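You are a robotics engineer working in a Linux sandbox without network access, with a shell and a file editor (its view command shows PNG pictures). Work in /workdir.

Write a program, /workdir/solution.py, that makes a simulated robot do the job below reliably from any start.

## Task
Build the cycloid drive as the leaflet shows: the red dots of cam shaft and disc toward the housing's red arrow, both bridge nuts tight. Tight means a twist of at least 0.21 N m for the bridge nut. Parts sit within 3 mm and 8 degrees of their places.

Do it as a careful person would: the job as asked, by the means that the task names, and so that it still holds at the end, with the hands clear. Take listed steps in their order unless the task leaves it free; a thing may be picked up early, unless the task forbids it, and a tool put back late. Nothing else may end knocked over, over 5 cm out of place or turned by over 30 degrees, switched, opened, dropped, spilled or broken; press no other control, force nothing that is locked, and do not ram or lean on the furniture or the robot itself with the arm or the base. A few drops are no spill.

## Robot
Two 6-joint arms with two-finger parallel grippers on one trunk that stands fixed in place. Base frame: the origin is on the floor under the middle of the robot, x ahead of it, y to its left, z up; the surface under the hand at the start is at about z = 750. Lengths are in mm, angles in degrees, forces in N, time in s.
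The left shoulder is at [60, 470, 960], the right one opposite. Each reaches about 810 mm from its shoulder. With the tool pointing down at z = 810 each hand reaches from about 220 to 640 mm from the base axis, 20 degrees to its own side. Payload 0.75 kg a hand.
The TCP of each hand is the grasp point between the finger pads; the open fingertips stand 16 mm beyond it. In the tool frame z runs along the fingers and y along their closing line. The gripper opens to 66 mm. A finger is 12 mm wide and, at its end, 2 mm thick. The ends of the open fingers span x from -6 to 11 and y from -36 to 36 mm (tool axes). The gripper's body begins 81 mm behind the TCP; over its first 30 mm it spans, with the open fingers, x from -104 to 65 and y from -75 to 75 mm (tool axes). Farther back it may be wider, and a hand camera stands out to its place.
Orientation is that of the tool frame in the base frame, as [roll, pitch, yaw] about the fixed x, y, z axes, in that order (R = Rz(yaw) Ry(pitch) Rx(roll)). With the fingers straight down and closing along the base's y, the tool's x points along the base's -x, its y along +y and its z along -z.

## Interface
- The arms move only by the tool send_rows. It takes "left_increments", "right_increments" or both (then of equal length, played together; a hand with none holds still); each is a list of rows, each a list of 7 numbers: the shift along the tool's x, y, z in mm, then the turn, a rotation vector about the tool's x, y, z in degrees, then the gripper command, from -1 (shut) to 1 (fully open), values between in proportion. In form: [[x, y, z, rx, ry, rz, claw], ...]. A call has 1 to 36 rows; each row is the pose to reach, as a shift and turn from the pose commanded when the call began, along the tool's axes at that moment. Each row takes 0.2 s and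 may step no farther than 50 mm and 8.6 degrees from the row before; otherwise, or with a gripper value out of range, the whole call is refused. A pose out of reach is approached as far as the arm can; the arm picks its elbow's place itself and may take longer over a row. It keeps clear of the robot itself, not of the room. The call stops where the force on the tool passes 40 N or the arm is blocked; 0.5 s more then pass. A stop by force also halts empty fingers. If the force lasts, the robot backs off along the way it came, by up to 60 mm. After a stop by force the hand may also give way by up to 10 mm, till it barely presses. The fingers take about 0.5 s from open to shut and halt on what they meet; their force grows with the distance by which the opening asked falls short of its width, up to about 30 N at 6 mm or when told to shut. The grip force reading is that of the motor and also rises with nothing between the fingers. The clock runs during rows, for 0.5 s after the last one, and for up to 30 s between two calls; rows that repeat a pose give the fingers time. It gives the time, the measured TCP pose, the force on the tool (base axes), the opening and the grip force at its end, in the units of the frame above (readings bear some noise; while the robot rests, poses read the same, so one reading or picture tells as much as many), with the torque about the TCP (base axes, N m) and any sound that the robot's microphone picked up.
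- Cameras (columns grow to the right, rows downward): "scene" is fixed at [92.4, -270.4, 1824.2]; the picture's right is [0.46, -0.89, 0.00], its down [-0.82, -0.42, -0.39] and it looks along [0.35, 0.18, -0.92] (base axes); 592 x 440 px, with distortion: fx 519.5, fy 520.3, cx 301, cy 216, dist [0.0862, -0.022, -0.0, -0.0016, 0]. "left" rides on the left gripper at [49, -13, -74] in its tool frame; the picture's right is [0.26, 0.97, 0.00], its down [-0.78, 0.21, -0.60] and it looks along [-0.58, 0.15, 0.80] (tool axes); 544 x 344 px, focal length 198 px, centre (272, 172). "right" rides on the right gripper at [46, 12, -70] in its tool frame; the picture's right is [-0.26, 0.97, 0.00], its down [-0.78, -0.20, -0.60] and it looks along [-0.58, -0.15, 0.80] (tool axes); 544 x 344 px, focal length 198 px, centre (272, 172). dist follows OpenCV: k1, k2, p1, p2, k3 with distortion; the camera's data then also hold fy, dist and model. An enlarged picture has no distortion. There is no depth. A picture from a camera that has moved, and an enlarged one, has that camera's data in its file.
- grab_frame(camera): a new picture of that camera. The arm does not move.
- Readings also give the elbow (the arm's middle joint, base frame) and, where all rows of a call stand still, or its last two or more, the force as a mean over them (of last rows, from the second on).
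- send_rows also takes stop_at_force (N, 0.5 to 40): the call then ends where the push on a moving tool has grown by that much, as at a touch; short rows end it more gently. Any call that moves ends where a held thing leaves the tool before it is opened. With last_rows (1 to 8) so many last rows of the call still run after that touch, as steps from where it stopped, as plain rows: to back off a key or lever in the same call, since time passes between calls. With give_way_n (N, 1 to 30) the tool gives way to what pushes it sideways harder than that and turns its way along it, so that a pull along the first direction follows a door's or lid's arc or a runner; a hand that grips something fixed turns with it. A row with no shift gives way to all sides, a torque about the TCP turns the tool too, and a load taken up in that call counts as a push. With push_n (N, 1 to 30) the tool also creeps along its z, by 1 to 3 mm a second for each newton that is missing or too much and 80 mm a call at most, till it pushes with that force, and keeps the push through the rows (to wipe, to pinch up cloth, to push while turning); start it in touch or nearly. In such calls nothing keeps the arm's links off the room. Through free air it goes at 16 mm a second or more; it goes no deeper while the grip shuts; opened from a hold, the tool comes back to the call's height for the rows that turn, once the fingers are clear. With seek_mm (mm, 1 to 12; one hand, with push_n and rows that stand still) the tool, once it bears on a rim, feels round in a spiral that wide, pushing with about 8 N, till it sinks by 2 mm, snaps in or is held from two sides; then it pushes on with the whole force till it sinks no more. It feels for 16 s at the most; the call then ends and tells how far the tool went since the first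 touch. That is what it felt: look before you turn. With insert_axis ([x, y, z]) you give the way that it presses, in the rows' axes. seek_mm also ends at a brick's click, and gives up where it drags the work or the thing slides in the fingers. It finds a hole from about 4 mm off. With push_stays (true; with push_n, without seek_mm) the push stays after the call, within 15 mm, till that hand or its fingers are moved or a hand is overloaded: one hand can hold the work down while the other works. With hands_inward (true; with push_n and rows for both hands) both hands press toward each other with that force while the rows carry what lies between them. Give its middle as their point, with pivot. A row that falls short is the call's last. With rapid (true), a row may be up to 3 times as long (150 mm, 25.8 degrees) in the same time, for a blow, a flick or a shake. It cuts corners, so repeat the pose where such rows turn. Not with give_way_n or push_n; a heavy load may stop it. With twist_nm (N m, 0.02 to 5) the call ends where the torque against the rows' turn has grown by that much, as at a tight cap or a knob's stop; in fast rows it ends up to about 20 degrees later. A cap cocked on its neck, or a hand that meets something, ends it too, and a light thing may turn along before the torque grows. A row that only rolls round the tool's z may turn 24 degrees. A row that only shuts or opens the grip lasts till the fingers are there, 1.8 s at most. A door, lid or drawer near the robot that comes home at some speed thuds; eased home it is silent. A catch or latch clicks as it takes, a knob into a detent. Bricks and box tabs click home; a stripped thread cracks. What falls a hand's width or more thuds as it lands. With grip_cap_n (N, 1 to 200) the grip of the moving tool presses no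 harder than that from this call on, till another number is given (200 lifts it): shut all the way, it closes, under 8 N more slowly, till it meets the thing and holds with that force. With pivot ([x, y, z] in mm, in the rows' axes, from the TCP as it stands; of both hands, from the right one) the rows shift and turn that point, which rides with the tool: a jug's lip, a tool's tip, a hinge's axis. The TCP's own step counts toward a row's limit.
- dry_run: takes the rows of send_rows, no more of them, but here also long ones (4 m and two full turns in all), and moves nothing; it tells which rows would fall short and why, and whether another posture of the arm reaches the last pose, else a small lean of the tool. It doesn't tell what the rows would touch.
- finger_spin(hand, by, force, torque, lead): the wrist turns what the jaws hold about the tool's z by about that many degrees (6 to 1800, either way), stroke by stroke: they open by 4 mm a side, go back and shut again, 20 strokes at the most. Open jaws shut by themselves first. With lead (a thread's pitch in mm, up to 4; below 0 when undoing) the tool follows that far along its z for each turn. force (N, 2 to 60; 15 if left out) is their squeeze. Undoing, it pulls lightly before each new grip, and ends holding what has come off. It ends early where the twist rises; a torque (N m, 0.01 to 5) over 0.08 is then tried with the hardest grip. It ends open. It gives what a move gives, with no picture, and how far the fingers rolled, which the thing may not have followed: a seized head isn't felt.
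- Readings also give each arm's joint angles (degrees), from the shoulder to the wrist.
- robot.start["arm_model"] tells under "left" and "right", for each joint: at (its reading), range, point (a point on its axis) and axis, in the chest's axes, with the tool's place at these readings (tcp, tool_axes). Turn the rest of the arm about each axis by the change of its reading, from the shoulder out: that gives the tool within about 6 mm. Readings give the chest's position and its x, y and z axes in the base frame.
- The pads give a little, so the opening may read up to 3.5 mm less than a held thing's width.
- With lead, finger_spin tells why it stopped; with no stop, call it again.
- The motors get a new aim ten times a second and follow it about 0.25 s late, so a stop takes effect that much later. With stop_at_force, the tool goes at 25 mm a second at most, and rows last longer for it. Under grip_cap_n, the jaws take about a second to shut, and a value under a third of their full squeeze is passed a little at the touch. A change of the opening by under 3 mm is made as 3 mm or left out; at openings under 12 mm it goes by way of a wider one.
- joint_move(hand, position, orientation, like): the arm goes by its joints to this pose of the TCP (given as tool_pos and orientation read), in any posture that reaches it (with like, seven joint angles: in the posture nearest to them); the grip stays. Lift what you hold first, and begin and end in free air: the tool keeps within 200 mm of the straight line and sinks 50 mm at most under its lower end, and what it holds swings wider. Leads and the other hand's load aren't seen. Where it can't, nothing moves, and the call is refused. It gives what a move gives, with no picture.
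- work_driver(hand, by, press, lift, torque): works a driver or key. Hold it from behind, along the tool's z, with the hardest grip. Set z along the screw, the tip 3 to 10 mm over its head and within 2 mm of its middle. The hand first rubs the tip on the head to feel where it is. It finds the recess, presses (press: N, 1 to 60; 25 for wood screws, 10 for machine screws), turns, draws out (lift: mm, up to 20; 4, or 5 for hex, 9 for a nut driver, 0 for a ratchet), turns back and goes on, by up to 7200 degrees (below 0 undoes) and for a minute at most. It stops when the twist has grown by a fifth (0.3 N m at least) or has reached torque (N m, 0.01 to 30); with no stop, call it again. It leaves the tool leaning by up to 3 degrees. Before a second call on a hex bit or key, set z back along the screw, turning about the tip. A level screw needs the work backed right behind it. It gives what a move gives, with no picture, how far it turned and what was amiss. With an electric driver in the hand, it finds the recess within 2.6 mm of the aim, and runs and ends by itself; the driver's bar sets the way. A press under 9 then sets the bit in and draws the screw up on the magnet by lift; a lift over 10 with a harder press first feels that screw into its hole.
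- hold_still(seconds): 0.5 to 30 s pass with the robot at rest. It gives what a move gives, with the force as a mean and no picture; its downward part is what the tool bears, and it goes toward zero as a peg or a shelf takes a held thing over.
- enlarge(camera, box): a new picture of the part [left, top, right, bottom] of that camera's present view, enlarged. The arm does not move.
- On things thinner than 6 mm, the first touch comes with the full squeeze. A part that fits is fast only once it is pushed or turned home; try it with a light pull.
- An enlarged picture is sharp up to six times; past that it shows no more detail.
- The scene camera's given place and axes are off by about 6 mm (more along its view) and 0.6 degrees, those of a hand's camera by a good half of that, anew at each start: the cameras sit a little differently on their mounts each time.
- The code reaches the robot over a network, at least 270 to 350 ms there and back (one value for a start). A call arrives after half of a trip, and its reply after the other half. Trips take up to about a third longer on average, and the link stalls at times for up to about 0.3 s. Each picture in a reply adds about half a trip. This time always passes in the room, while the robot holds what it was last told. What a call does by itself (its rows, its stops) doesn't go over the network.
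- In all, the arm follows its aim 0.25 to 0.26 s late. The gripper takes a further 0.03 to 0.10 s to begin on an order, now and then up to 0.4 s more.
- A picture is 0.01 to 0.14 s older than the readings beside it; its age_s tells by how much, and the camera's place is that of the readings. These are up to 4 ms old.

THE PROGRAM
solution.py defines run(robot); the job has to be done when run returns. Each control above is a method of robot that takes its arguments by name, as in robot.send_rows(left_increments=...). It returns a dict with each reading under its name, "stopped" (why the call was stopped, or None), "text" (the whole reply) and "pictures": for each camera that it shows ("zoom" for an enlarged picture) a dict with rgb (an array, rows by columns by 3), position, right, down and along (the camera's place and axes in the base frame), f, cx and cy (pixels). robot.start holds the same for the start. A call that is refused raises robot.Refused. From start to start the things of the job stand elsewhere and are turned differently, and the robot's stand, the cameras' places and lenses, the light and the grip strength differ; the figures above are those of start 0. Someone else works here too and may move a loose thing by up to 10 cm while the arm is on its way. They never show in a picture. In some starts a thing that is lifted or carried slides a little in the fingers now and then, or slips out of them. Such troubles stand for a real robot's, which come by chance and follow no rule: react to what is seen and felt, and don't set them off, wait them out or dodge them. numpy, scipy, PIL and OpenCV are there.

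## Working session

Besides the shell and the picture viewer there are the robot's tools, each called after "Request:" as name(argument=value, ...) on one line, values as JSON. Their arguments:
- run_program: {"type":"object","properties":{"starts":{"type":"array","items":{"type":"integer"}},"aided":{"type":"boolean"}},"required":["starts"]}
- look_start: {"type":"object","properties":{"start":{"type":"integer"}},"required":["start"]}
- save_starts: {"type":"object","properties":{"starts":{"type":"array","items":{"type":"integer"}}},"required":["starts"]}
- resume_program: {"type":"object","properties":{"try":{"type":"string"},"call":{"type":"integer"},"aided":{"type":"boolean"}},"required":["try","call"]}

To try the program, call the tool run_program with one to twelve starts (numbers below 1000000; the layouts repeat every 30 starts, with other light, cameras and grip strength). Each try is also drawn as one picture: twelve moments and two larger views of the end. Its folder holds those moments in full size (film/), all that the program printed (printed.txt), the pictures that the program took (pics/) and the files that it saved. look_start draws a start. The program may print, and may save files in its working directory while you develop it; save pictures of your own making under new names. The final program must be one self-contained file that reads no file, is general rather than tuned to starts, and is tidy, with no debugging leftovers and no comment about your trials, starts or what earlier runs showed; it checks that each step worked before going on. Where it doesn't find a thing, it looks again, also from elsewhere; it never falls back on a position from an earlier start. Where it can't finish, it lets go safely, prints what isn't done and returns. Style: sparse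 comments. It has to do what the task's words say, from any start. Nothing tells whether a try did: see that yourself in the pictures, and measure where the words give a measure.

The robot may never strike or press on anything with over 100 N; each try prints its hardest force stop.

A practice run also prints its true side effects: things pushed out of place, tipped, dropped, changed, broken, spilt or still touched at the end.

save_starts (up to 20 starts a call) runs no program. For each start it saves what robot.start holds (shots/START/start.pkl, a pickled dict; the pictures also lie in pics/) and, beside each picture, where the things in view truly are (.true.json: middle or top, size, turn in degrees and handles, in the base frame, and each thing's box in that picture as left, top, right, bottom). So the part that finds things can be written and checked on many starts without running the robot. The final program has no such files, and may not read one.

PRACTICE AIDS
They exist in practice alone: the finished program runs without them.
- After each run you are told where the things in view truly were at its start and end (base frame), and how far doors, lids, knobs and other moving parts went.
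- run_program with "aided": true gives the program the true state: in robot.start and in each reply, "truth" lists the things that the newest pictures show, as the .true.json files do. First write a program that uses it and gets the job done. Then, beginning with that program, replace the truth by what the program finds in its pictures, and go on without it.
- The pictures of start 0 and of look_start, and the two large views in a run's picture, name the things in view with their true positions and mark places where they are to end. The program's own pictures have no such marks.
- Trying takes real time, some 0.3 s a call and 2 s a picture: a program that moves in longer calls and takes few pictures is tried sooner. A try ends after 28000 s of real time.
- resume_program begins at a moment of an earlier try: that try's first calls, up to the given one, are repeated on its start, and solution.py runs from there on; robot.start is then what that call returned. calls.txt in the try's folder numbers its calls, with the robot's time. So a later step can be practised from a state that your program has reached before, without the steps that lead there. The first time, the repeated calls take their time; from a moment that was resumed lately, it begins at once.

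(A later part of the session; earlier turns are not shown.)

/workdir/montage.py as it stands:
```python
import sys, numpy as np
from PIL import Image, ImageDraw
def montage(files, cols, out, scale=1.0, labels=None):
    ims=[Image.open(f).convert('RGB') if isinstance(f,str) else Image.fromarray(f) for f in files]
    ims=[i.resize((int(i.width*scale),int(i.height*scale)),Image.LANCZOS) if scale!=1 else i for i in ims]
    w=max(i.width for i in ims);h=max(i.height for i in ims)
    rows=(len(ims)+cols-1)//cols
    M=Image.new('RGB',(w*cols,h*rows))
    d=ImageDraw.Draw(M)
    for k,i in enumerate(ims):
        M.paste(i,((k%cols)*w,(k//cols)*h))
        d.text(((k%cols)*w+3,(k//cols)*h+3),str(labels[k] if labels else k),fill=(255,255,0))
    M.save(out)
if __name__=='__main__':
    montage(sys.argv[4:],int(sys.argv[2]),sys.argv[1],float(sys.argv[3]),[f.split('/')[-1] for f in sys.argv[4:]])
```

View /workdir/runs/035_start40/film.png

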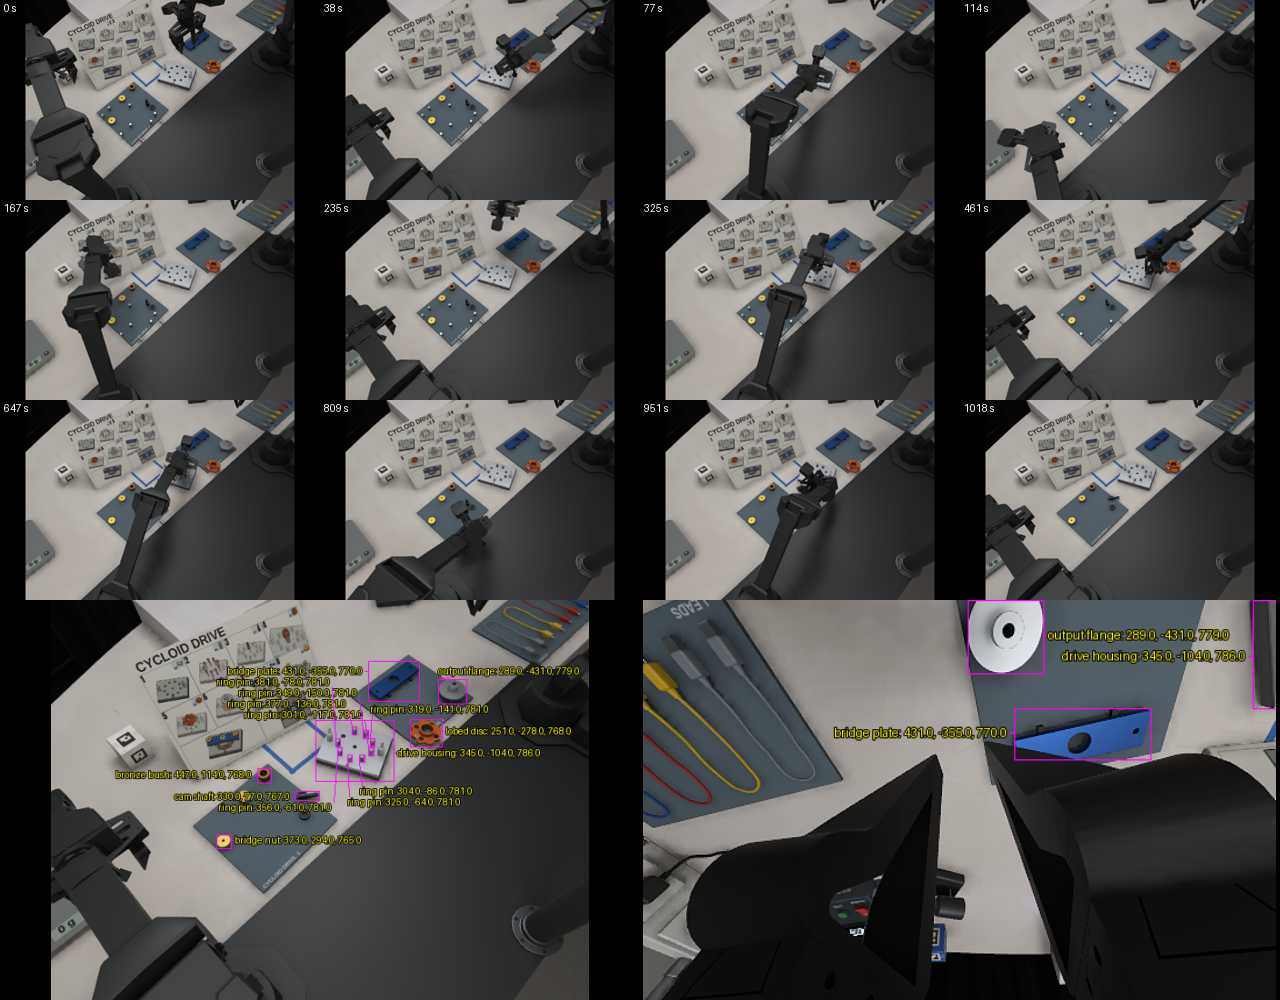

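```bash
cd /workdir && awk '/#3[0-9][0-9] |#4[01][0-9] |#42[0-5] /' runs/035_start40/trace.txt | grep -v "jog\|STATE\|inspect\|sight_h" | cut -c1-170 | tail -42
```

```text
   632 #316   held ring pin k33 sc 0.70 sh 0.73 d [-0.12 -0.17  0.12  0.05  0.29 -0.12]
   637 #319   line_up [ 0.53 -2.08  7.05] bend 38
   647 #322   wiggle F[ 0. -1.  7.] op10.5
   647 #322   enter False 8 [ 0.93 -3.37  6.66  0.69 -0.26]
   647 #322   seat False [ 0.93 -3.37  6.66  0.69 -0.26]
   650 #324   held ring pin k35 sc 0.75 sh 0.72 d [-1.49 -0.05  0.21 -0.01 -4.43  0.  ]
   650 #324   insert False F[ 1. -1.  3.] op10.5
   650 #324   best_stop left 4.6 seat [ 346. -146.  768.] 0
   654 #326   held ring pin k36 sc 0.78 sh 0.72 d [ 0.05 -0.05 -0.18  0.01 -0.14 -0.03]
   666 #334   line_up [-0.19 -0.67  4.8 ] bend 27
   670 #336   enter True 8 [-0.86 -0.04  2.72  0.34  0.14]
   672 #337   press True [-0.69 -0.37 -0.49  0.27  0.08] F[-7. 15.  8.] op10.5
   672 #338   held ring pin k38 sc 0.72 sh 0.43 d [ 0.19 -0.07 -0.06  0.09  0.67 -0.17]
   672 #338   seat True [-0.35 -0.92 -0.06  0.93  0.23]
   672 #338   insert True F[-7. 15.  8.] op10.5
   677 #341   see locate ring pin k39 sc 0.87 sh 0.74 d [-0.1  -0.62  0.11  0.1   0.04  0.  ]
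   677 #341   locate (array([-0.51,  0.36,  0.11]), 0.1) ring pin yaw 75.2 
   691 #347   study ring pin k40 n2 sc 0.86 [209.11 136.72 756.45] lean 90.0 d [ 1.56 -1.21  0.44 -0.    0.01  0.46]
   699 #348 SOUND left hand out of reach, approached as far as the arm can: row 21 (row 21: the arm would meet the robot's body; short by 7.0 mm and 0.0 degrees)
   702 #350   grip raised Stopped('a pose was out of reach')
   730 #358   study ring pin k42 n2 sc 0.86 [206.82 258.2  756.53] lean 89.9 d [ 1.51 -1.51  0.51  0.03  0.08 -0.05]
   739 #360   see grip ring pin k44 sc 0.62 sh 0.83 d [ 0.27 -0.91  0.35 -0.    0.01 -0.11]
   741 #361 SOUND left hand out of reach, approached as far as the arm can: row 3 (row 3: the arm would meet the robot's body; short by 3.0 mm and 0.0 degrees)
   744 #363   descend raised Stopped('a pose was out of reach')
   744 #363   grip raised Stopped('a pose was out of reach')
   761 #369   study ring pin k45 n2 sc -0.07 [209.11 136.72 756.  ] lean 90.0 d [0. 0. 0. 0. 0. 0.]
   784 #385   sweep 8 views
   804 #393   study ring pin k47 n1 sc 0.74 [188.27  78.06 755.56] lean 89.8 d [ 0.19 -0.6   0.02 -0.35  0.58 -0.4 ]
   804 #393   collect ['ring pin'] [(207, 258, 756, 90, 0.71), (188, 78, 756, 90, 0.58)]
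   804 #393   search_near ring pin [209.11 136.72 756.  ]
   828 #401   study ring pin k48 n2 sc 0.84 [206.77 258.37 756.51] lean 90.1 d [-0.05  0.16  0.54 -0.04  0.14  0.05]
   836 #403   see grip ring pin k50 sc 0.62 sh 0.84 d [ 0.27 -1.22  0.47 -0.01  0.28 -0.2 ]
   838 #404 SOUND left hand out of reach, approached as far as the arm can: row 3 (row 3: the arm would meet the robot's body; short by 8.0 mm and 0.0 degrees)
   842 #406   descend raised Stopped('a pose was out of reach')
   842 #406   grip raised Stopped('a pose was out of reach')
   868 #414   study ring pin k51 n2 sc 0.87 [206.96 258.23 756.63] lean 90.0 d [ 0.18 -0.13  0.63  0.02  0.01 -0.04]
   875 #416   see grip ring pin k53 sc 0.67 sh 1.00 d [ 0.09 -0.73  0.94  0.02 -0.36 -0.06]
   881 #419   descend [-0.36 -0.33 -0.27] F[-0.  1.  3.] op27.9
   882 #420   grip left ring pin [207. 258. 756.] lean 90 tilt 74 [-0.28 -0.39 -1.07 -0.33 -0.03  0.06] F[-2.  3.  3.] op10.5
   882 #420   best_stop left 18.5 spot [369. 169. 764.] 90
   882 #420   best_stop left 18.5 spot [369. 169. 764.] 90
   891 #422   held ring pin k54 sc 0.61 sh 0.77 d [-0.53 -0.37  0.13  0.02 -0.29 -0.22]
```

```bash
cd /workdir/runs/035_start40; ls film; ls pics | tail -40 | grep png | tr '\n' ' '; python3 ../../montage.py /workdir/v/m.png 4 0.6 k040* k042* k045* k046* k047* k048* k051* k054* k055* k056* k058* k059* k060* k061* k064*
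```

```text
00_0s.png
01_38s.png
02_77s.png
03_114s.png
04_167s.png
05_235s.png
06_325s.png
07_461s.png
08_647s.png
09_809s.png
10_951s.png
11_1018s.png
458_zoom.png 461_zoom.png 463_zoom.png 465_zoom.png 467_zoom.png 473_zoom.png 482_zoom.png 484_zoom.png 486_zoom.png 493_zoom.png 503_zoom.png 509_zoom.png 510_zoom.png 515_zoom.png 518_zoom.png 521_zoom.png 524_zoom.png 526_zoom.png 528_zoom.png 530_scene.png 
```

View /workdir/v/m.png

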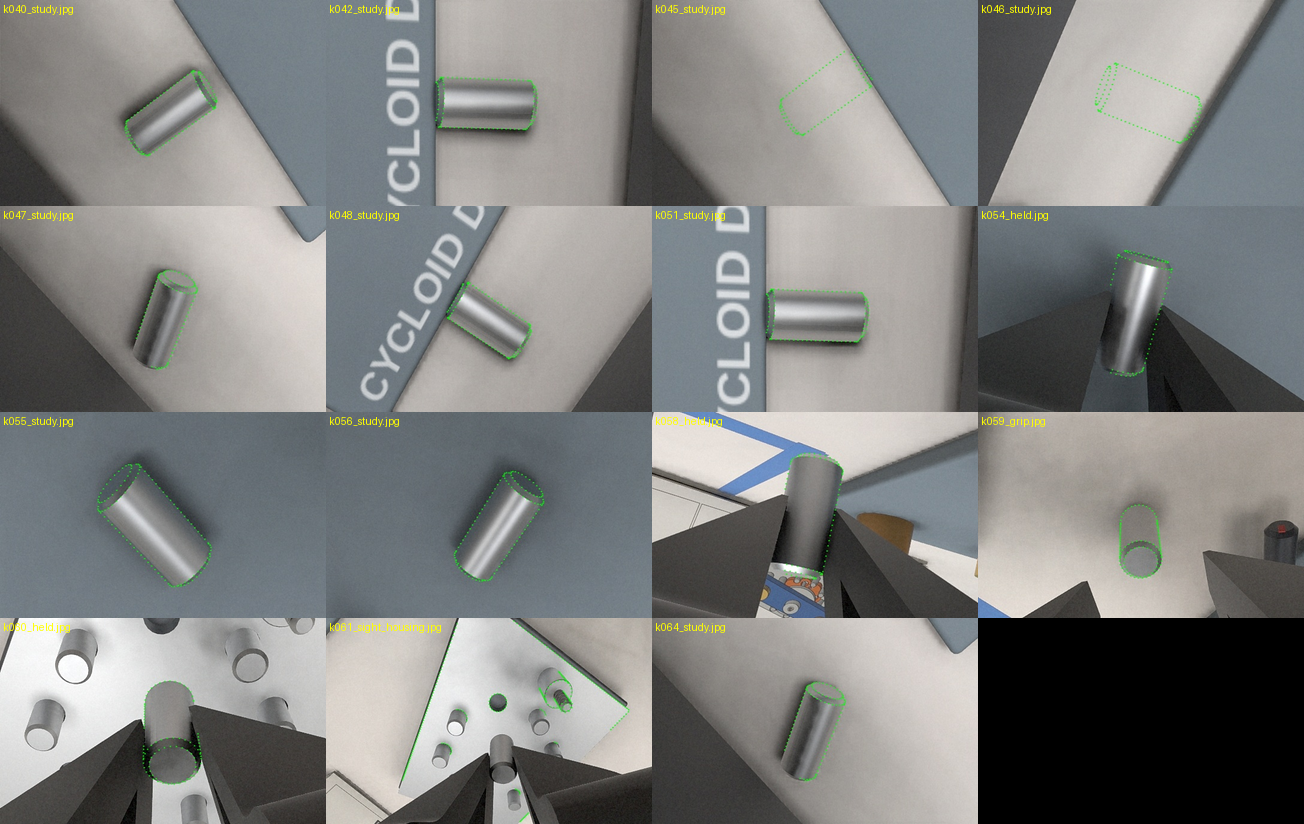

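```bash
cd /workdir && grep "shaft" runs/035_start43/trace.txt | cut -c1-170; grep "shaft" runs/035_start57/trace.txt | cut -c1-170; echo; grep -v "jog\|STATE\|inspect\|sight_h\|see grip" runs/035_start47/trace.txt | cut -c1-150 | awk '/install DONE bridge plate/{p=1} p' | awk 'NR<8 || /STOP|raised|grip |screw|thread|locate|SOUND|grip_again/' | head -70;  python3 montage.py v/m.png 4 0.6 runs/035_start43/k05[7-9]* runs/035_start43/k06* runs/035_start57/k06[12]*
```

```text
   291 #150   study cam shaft k0 n2 sc 0.56 [505.16 125.08 755.49] lean 90.2 d [  0.31  -1.75   2.36 -51.73 -44.22  -0.15]
   291 #150   collect ['cam shaft'] [(505, 125, 758, 90, 0.49)]
   798 #390   study cam shaft k58 n2 sc 0.54 [505.36 124.79 754.85] lean 90.4 d [ 0.13 -0.2  -2.65 -1.82 -0.97 -0.23]
   809 #393   see grip cam shaft k60 sc 0.55 sh 0.63 d [-2.72 -0.24 -0.92 -4.14  3.04 -2.  ]
   832 #406   grip left cam shaft [505. 125. 758.] lean 90 tilt 90 [-1.34  0.12 -1.47 -0.12  0.19 -0.13] F[-2.  1.  7.] op8.7
   840 #408   held cam shaft k61 sc 0.51 sh 0.44 d [ 1.09  0.5  -1.05  0.14  4.65 -0.01]
   840 #408   install raised Unfinished("the cam shaft can't be put down anywhere")
   849 #410 END {'shaft': -3, 'disc': -122, 'flange': -52}
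   328 #166   study cam shaft k0 n2 sc 0.61 [546.73  37.02 752.8 ] lean 89.5 d [-0.57  0.22 -0.36 35.23 -2.35  4.19]
   328 #166   collect ['cam shaft'] [(547, 37, 757, 90, 0.53)]
   890 #419   study cam shaft k61 n2 sc 0.60 [546.55  36.35 752.5 ] lean 89.5 d [-0.17 -0.68 -4.97  1.71 -0.42  0.01]
   890 #419   install raised Unfinished('no grip suits the cam shaft')
   897 #421 END {'shaft': -89, 'disc': -93, 'flange': 86}

  1151 #578   install DONE bridge plate cpu 117
  1166 #583   study bridge nut k129 n2 sc 0.88 [284.84 211.92 766.28] lean 1.3 d [ 1.25 -0.61  0.78 -0.95 -0.86 -0.18]
  1178 #588   descend [-0.64  1.12 -0.34] F[-0.  0.  4.] op46.4
  1180 #589   grip left bridge nut [285. 212. 766.] lean 0 tilt 0 [-0.59  1.04 -1.13  0.25 -0.24 -0.27] F[-1.  2.  6.] op29.6
  1180 #589   best_stop left 0.7 seat [357.  -4. 812.] 0
  1180 #589   best_stop left 0.7 seat [357.  -4. 812.] 0
  1186 #591   held bridge nut k132 sc 0.74 sh 0.96 d [-0.3  -0.07  0.58  0.09  0.39 -0.01]
  1213 #600   start_thread True 42 [-0.07 -0.15  3.81  0.17 60.21] F[  7. -11. -16.] op29.6
  1217 #604   see locate bridge nut k135 sc 0.82 sh 1.00 d [0.37 0.01 0.5  0.77 0.7  0.05]
  1217 #604   locate (array([-0.37,  0.02,  0.5 ]), 1.0) bridge nut yaw 15.3 {'shaft': 4, 'disc': 0, 'flange': -180}
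  1241 #614   grip left bridge nut [378. 316. 759.] lean 11 tilt 7 [-0.11  0.38 -0.8   0.24 -0.17  0.11] F[-1. -0.  1.] op29.6
  1286 #633   grip right bridge nut [252. -32. 758.] lean 0 tilt 0 [-0.43 -1.26 -0.92 -0.11 -0.17  0.18] F[-1. -3.  4.] op29.9
  1315 #644   start_thread True 42 [-1.37 -0.25  5.14  0.38 60.1 ] F[ -1.   0. -18.] op29.6
  1319 #648   see locate bridge nut k146 sc 0.86 sh 1.00 d [-0.08  0.07  0.2  -1.06  0.07  0.  ]
  1319 #648   locate (array([ 0.08, -0.08,  0.2 ]), 1.1) bridge nut yaw -59.9 {'shaft': 4, 'disc': 0, 'flange': -180}
  1338 #655   grip right bridge nut [ 367. -141.  825.] lean 0 tilt 0 [-0.15  0.77  0.12  0.77 -0.79 -0.03] F[-1. -2.  4.] op29.3
  1375 #674   grip_again True [2.27 0.03 1.36] F[4. 3. 3.] op29.3
  1417 #696   grip_again True [-0.13 -0.41  1.06] F[-2. -2.  6.] op29.6
  1459 #718   grip_again True [ 0.37 -0.7  -0.16] F[-4. -4.  2.] op29.6
  1502 #741   grip_again True [ 0.09 -0.38 -0.99] F[-4. -5.  2.] op29.6
  1539 #760   grip_again True [1.7  0.06 0.01] F[ 3.  3. -0.] op29.3
  1582 #782   grip_again True [-0.21 -0.6   0.4 ] F[-5. -5.  4.] op29.6
  1601 #797   see locate bridge nut k149 sc 0.79 sh 1.00 d [-0.04 -0.    1.71  1.12 -1.79 -0.16]
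  1601 #797   locate (array([ 0.04, -0.01,  1.71]), 2.1) bridge nut yaw -60.0 {'shaft': 4, 'disc': 0, 'flange': -180}
  1601 #797   screw_down True
  1615 #803   grip right bridge nut [357.  -5. 825.] lean 0 tilt 0 [-0.34  0.62 -0.41  0.79 -0.52 -0.27] F[-5. -8.  2.] op30.2
  1652 #822   grip_again True [ 2.08 -0.07 -0.17] F[ 1. -0.  0.] op30.2
  1689 #841   grip_again True [ 2.18 -0.17 -0.21] F[ 0. -0. -0.] op29.9
  1727 #860   grip_again True [ 1.48 -0.36 -0.34] F[-2. -3.  0.] op29.3
  1764 #879   grip_again True [ 1.98 -0.17  0.61] F[1. 0. 0.] op29.3
  1802 #898   grip_again True [ 2.08 -0.37  1.16] F[ 2. -0.  0.] op29.3
  1839 #917   grip_again True [ 1.47 -0.66  0.03] F[-3. -6.  1.] op29.3
  1855 #929   see locate bridge nut k152 sc 0.81 sh 1.00 d [ 0.03 -0.33  1.27  0.52 -0.03  0.01]
  1855 #929   locate (array([-0.01,  0.33,  1.27]), 0.5) bridge nut yaw 15.3 {'shaft': 4, 'disc': 0, 'flange': -180}
  1855 #929   screw_down True
  1869 #936   grip right bridge nut [ 368. -141.  820.] lean 0 tilt 0 [-1.    0.82  0.13  0.76 -0.64  0.31] F[-1. -1.  7.] op29.6
  1881 #944 STOPPED send_rows stopped in row 2 (right hand): the held thing left the tool; the commanded pose is now the measured one
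  1884 #946   stroke raised Stopped('stopped in row 2 (right hand): the held thing left the tool; the commanded pose is now the measured one')
  1884 #946   screw_down raised Stopped('stopped in row 2 (right hand): the held thing left the tool; the commanded pose is now the measured one')
  1896 #952   grip right bridge nut [ 368. -141.  820.] lean 0 tilt 0 [-0.71  0.48 -0.57  0.53 -0.33  0.12] F[-1. -3.  6.] op29.6
  1910 #962 STOPPED send_rows stopped in row 2 (right hand): the held thing left the tool; the commanded pose is now the measured one
  1914 #964   stroke raised Stopped('stopped in row 2 (right hand): the held thing left the tool; the commanded pose is now the measured one')
  1914 #964   screw_down raised Stopped('stopped in row 2 (right hand): the held thing left the tool; the commanded pose is now the measured one')
  1925 #970   grip right bridge nut [ 368. -141.  820.] lean 0 tilt 0 [-0.24  1.09 -0.78  0.56 -0.51  0.31] F[-5. -6.  4.] op29.6
  1939 #979 STOPPED send_rows stopped in row 4 (right hand): the held thing left the tool; the commanded pose is now the measured one
  1942 #981   stroke raised Stopped('stopped in row 4 (right hand): the held thing left the tool; the commanded pose is now the measured one')
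  1942 #981   screw_down raised Stopped('stopped in row 4 (right hand): the held thing left the tool; the commanded pose is now the measured one')
  1947 #983   grip right bridge nut [ 368. -141.  820.] lean 0 tilt 0 None F[ 7.  8. -3.] op47.0
  1947 #985   see locate bridge nut k158 sc 0.81 sh 1.00 d [ 0.99  0.11  0.87 -0.69  0.88 -0.06]
  1947 #985   locate (array([-1.  ,  0.02,  0.87]), 1.1) bridge nut yaw -60.1 {'shaft': 4, 'disc': 1, 'flange': -179}
  1960 #992   grip right bridge nut [ 375. -136.  820.] lean 0 tilt 0 [ 0.24  0.46 -0.19  0.71 -0.33  0.1 ] F[-3. -4. -0.] op29.9
  1976 #1004 STOPPED send_rows stopped in row 2 (right hand): the held thing left the tool; the commanded pose is now the measured one
  1979 #1006   stroke raised Stopped('stopped in row 2 (right hand): the held thing left the tool; the commanded pose is now the measured one')
  1979 #1006   screw_down raised Stopped('stopped in row 2 (right hand): the held thing left the tool; the commanded pose is now the measured one')
  1984 #1008   grip right bridge nut [ 375. -136.  820.] lean 0 tilt 0 None F[2. 3. 2.] op47.0
  1990 #1014   see locate bridge nut k169 sc 0.84 sh 1.00 d [ 0.13 -0.03  1.23 -0.06 -1.38  0.04]
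  1990 #1014   locate (array([-0.12,  0.06,  1.23]), 1.4) bridge nut yaw -60.1 {'shaft': 3, 'disc': 0, 'flange': -179}
  2002 #1020   grip right bridge nut [ 384. -132.  820.] lean 0 tilt 0 [-0.41 -0.16 -0.58  0.55 -0.45 -0.12] F[1. 1. 8.] op29.9
  2014 #1030   see locate bridge nut k172 sc 0.83 sh 1.00 d [ 0.11 -0.43  1.61  0.29 -0.2  -0.01]
  2014 #1030   locate (array([-0.02,  0.44,  1.61]), 0.4) bridge nut yaw -60.1 {'shaft': 3, 'disc': 0, 'flange': -179}
  2014 #1030   screw_down True
  2028 #1037   grip right bridge nut [358.   2. 820.] lean 0 tilt 0 [-0.35  0.5  -0.1   0.56 -0.38  0.11] F[3. 4. 2.] op30.2
  2039 #1044 STOPPED send_rows stopped in row 2 (right hand): the held thing left the tool; the commanded pose is now the measured one
  2042 #1046   stroke raised Stopped('stopped in row 2 (right hand): the held thing left the tool; the commanded pose is now the measured one')
  2042 #1046   screw_down raised Stopped('stopped in row 2 (right hand): the held thing left the tool; the commanded pose is now the measured one')
```

View /workdir/v/m.png

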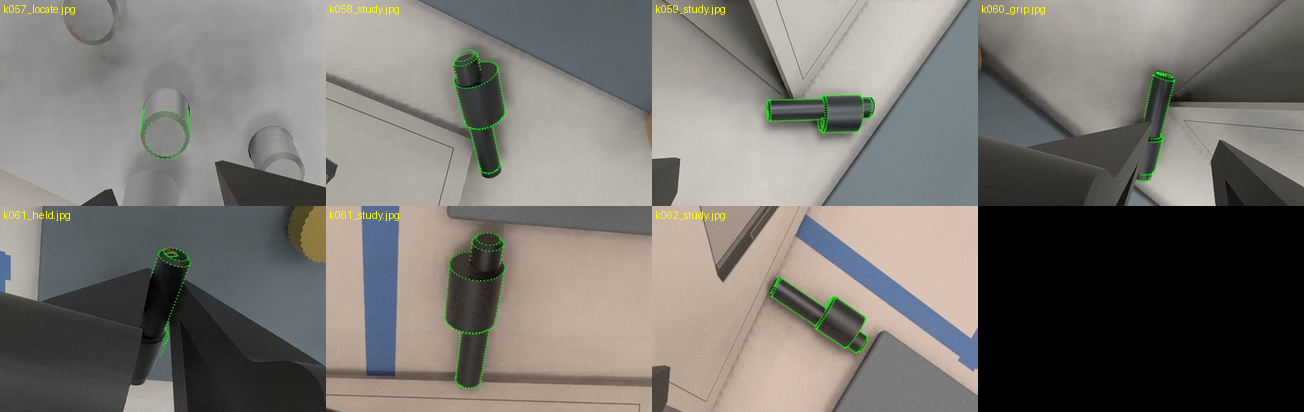

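```bash
cd /workdir && ls && wc src/* && cat build.py ed.py off.py why.py st1.py
```

```text
__pycache__
an1.py
an2.py
an3.py
an4.py
build.py
c1.py
c2.py
c3.py
cal.pkl
cal8.pkl
cal9.pkl
d9.py
dev.py
e1.py
e2.py
e2a.txt
e2b.txt
e3.py
e4.py
e5.py
e6.py
e7.py
ed.py
f1.py
f2.pkl
f2.py
f3.py
f4.py
g1.py
g2.py
g3.py
g4.py
g5.py
g6.py
inhand.pkl
kin.py
lib.py
m1.py
m2.py
m3.py
m4.py
mats30.pkl
metro.py
montage.py
off.py
pics
runs
sh1.py
shots
solution.py
src
src_bak1
src_bak2
st1.py
st2.py
start0
t1.py
t2.py
t3.py
t4.py
t5.py
t6.py
t7.py
t8.py
t9.py
top.py
top.txt
trace.py
v
why.py
   199    769   6385 src/10_geometry.py
   194    947   7680 src/20_parts.py
   207   1248  10169 src/30_view.py
   279   1656  13963 src/40_arm.py
    89    543   4344 src/45_survey.py
   254   1696  13074 src/48_find.py
   123    776   6032 src/50_room.py
   249   1415  12656 src/60_bench.py
   124    919   6983 src/70_plan.py
   438   2324  20544 src/80_job.py
    20     83    826 src/90_run.py
  2176  12376 102656 total
import glob,sys
s=''.join(open(f).read() for f in sorted(glob.glob('/workdir/src/*.py')))
open('/workdir/lib.py','w').write(s)
if sys.argv[1:]!=['-']:
    open('/workdir/solution.py','w').write(s+''.join(open(f).read() for f in sys.argv[1:]))
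def sub(path,old,new,count=1):
    s=open(path).read(); assert s.count(old)>=1,(path,old); assert count==0 or s.count(old)==count,(path,old,s.count(old)); open(path,'w').write(s.replace(old,new))
def between(path,start,end,new):
    s=open(path).read(); i=s.index(start); j=s.index(end,i+1) if end else len(s); open(path,'w').write(s[:i]+new+s[j:])
G,K,V,A,S,F,R,B,P,J,N=('/workdir/src/'+n+'.py' for n in '10_geometry 20_parts 30_view 40_arm 45_survey 48_find 50_room 60_bench 70_plan 80_job 90_run'.split())
"""offline: restore a state with a fake robot"""
import os,sys
os.makedirs('/tmp/off',exist_ok=True); os.chdir('/tmp/off')
exec(open('/workdir/lib.py').read()); exec(open('/workdir/trace.py').read())
class Fake:
    class Refused(Exception): pass
    def __init__(s): s.start=pickle.load(open('/workdir/shots/0/start.pkl','rb'))
    def hold_still(s,**k): return s.start
def load(path):
    f=Fitter(Fake()); d=restore(f.bench,'/workdir/runs/'+path)
    for a in f.bench.arms: a.joints=d['arms'][a.side]['joints']
    return f,f.bench
exec(open('/workdir/off.py').read())
import glob
def last(run): return run+'/'+sorted((os.path.basename(p) for p in glob.glob(f'/workdir/runs/{run}/state_f*')),key=lambda s:(len(s),s))[-1]
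def why(b,t,kind):
    ter=b.terrain(t); poses=[t.pose]+([t.pose@shift(2*kind.middle)@turn(X*np.pi)] if kind.reversible else [])
    for pose in poses:
        if kind.reversible: pose=pose@turn(Z*heading(pose[2,:3]))
        H=holds(kind,heading(pose[2,:3]) if kind is SHAFT else 0); tools=pose@H
        for arm in b.arms:
            j=arm.joints_for(tools); lee=np.minimum(arm.leeway(j),arm.leeway(arm.joints_for(shift(Z*20)@tools))+3*DEG); c=strain(arm,ter,tools,kind.width,20)
            for i in range(len(H)):
                for k in range(24):
                    if tilt_of(tools[i,k])<56*DEG and k%12==0 and lee[i,k]>-6*DEG and abs(TILTS[i])>40*DEG:
                        T=tools[i,k][None]; print(arm.side,round(TILTS[i]/DEG),k,'tilt',round(tilt_of(T[0])/DEG),'lee',round(lee[i,k]/DEG),(j[i,k]/DEG).round(),'snug',ter.headroom(T,finger_points(kind.width+7),1).round(1),'body',ter.headroom(T,BODY_POINTS,12).round(),c[i,k].round(1))
if __name__=='__main__':
  for run,kind in (('035_start32',PIN),('035_start58',PIN),('035_start57',SHAFT)):
    f,b=load(last(run)); t=[t for t in b.loose if t.kind is kind][0]; print(run,t.middle,t.pose[:3,2],[(m.pose[:2,3],round(yaw_of(m.pose)/DEG)) for m in b.mats],b.extent.ravel()); why(b,t,kind)
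import re,glob,sys,numpy as np
from collections import defaultdict
R=defaultdict(list); G=defaultdict(list)
for f in sorted(sum((glob.glob(f'runs/{p}_*/trace.txt') for p in sys.argv[1:]),[])):
    for l in open(f):
        m=re.search(r'  grip (left|right) (.*?) \[(.*?)\] lean (\d+) tilt (\d+) (\[(.*?)\]|None)',l)
        if m:
            side,kind,tilt=m.group(1),m.group(2),int(m.group(5)); p=np.array(m.group(3).split(),float)
            if m.group(7): G[int(np.hypot(p[0]-60,p[1]-(470 if side=='left' else -470))//100)].append(np.array(m.group(7).split(),float)[:3])
        m=re.search(r'best_stop (left|right) seat \[(.*?)\]',l)
        if m: p=np.array(m.group(2).split(),float); r=np.hypot(p[0]-60,p[1]-(470 if m.group(1)=='left' else -470))-200*np.sin(np.radians(tilt))
        m=re.search(r'  enter (True|False)',l)
        if m: R[kind,int(r//25*25)].append(m.group(1)=='True')
for k in sorted(R): print(k,len(R[k]),'fail',len(R[k])-sum(R[k]))
for k in sorted(G): print(k,len(G[k]),np.mean(G[k],0).round(1),np.std(G[k],0).round(1),np.abs(G[k]).max(0))
```

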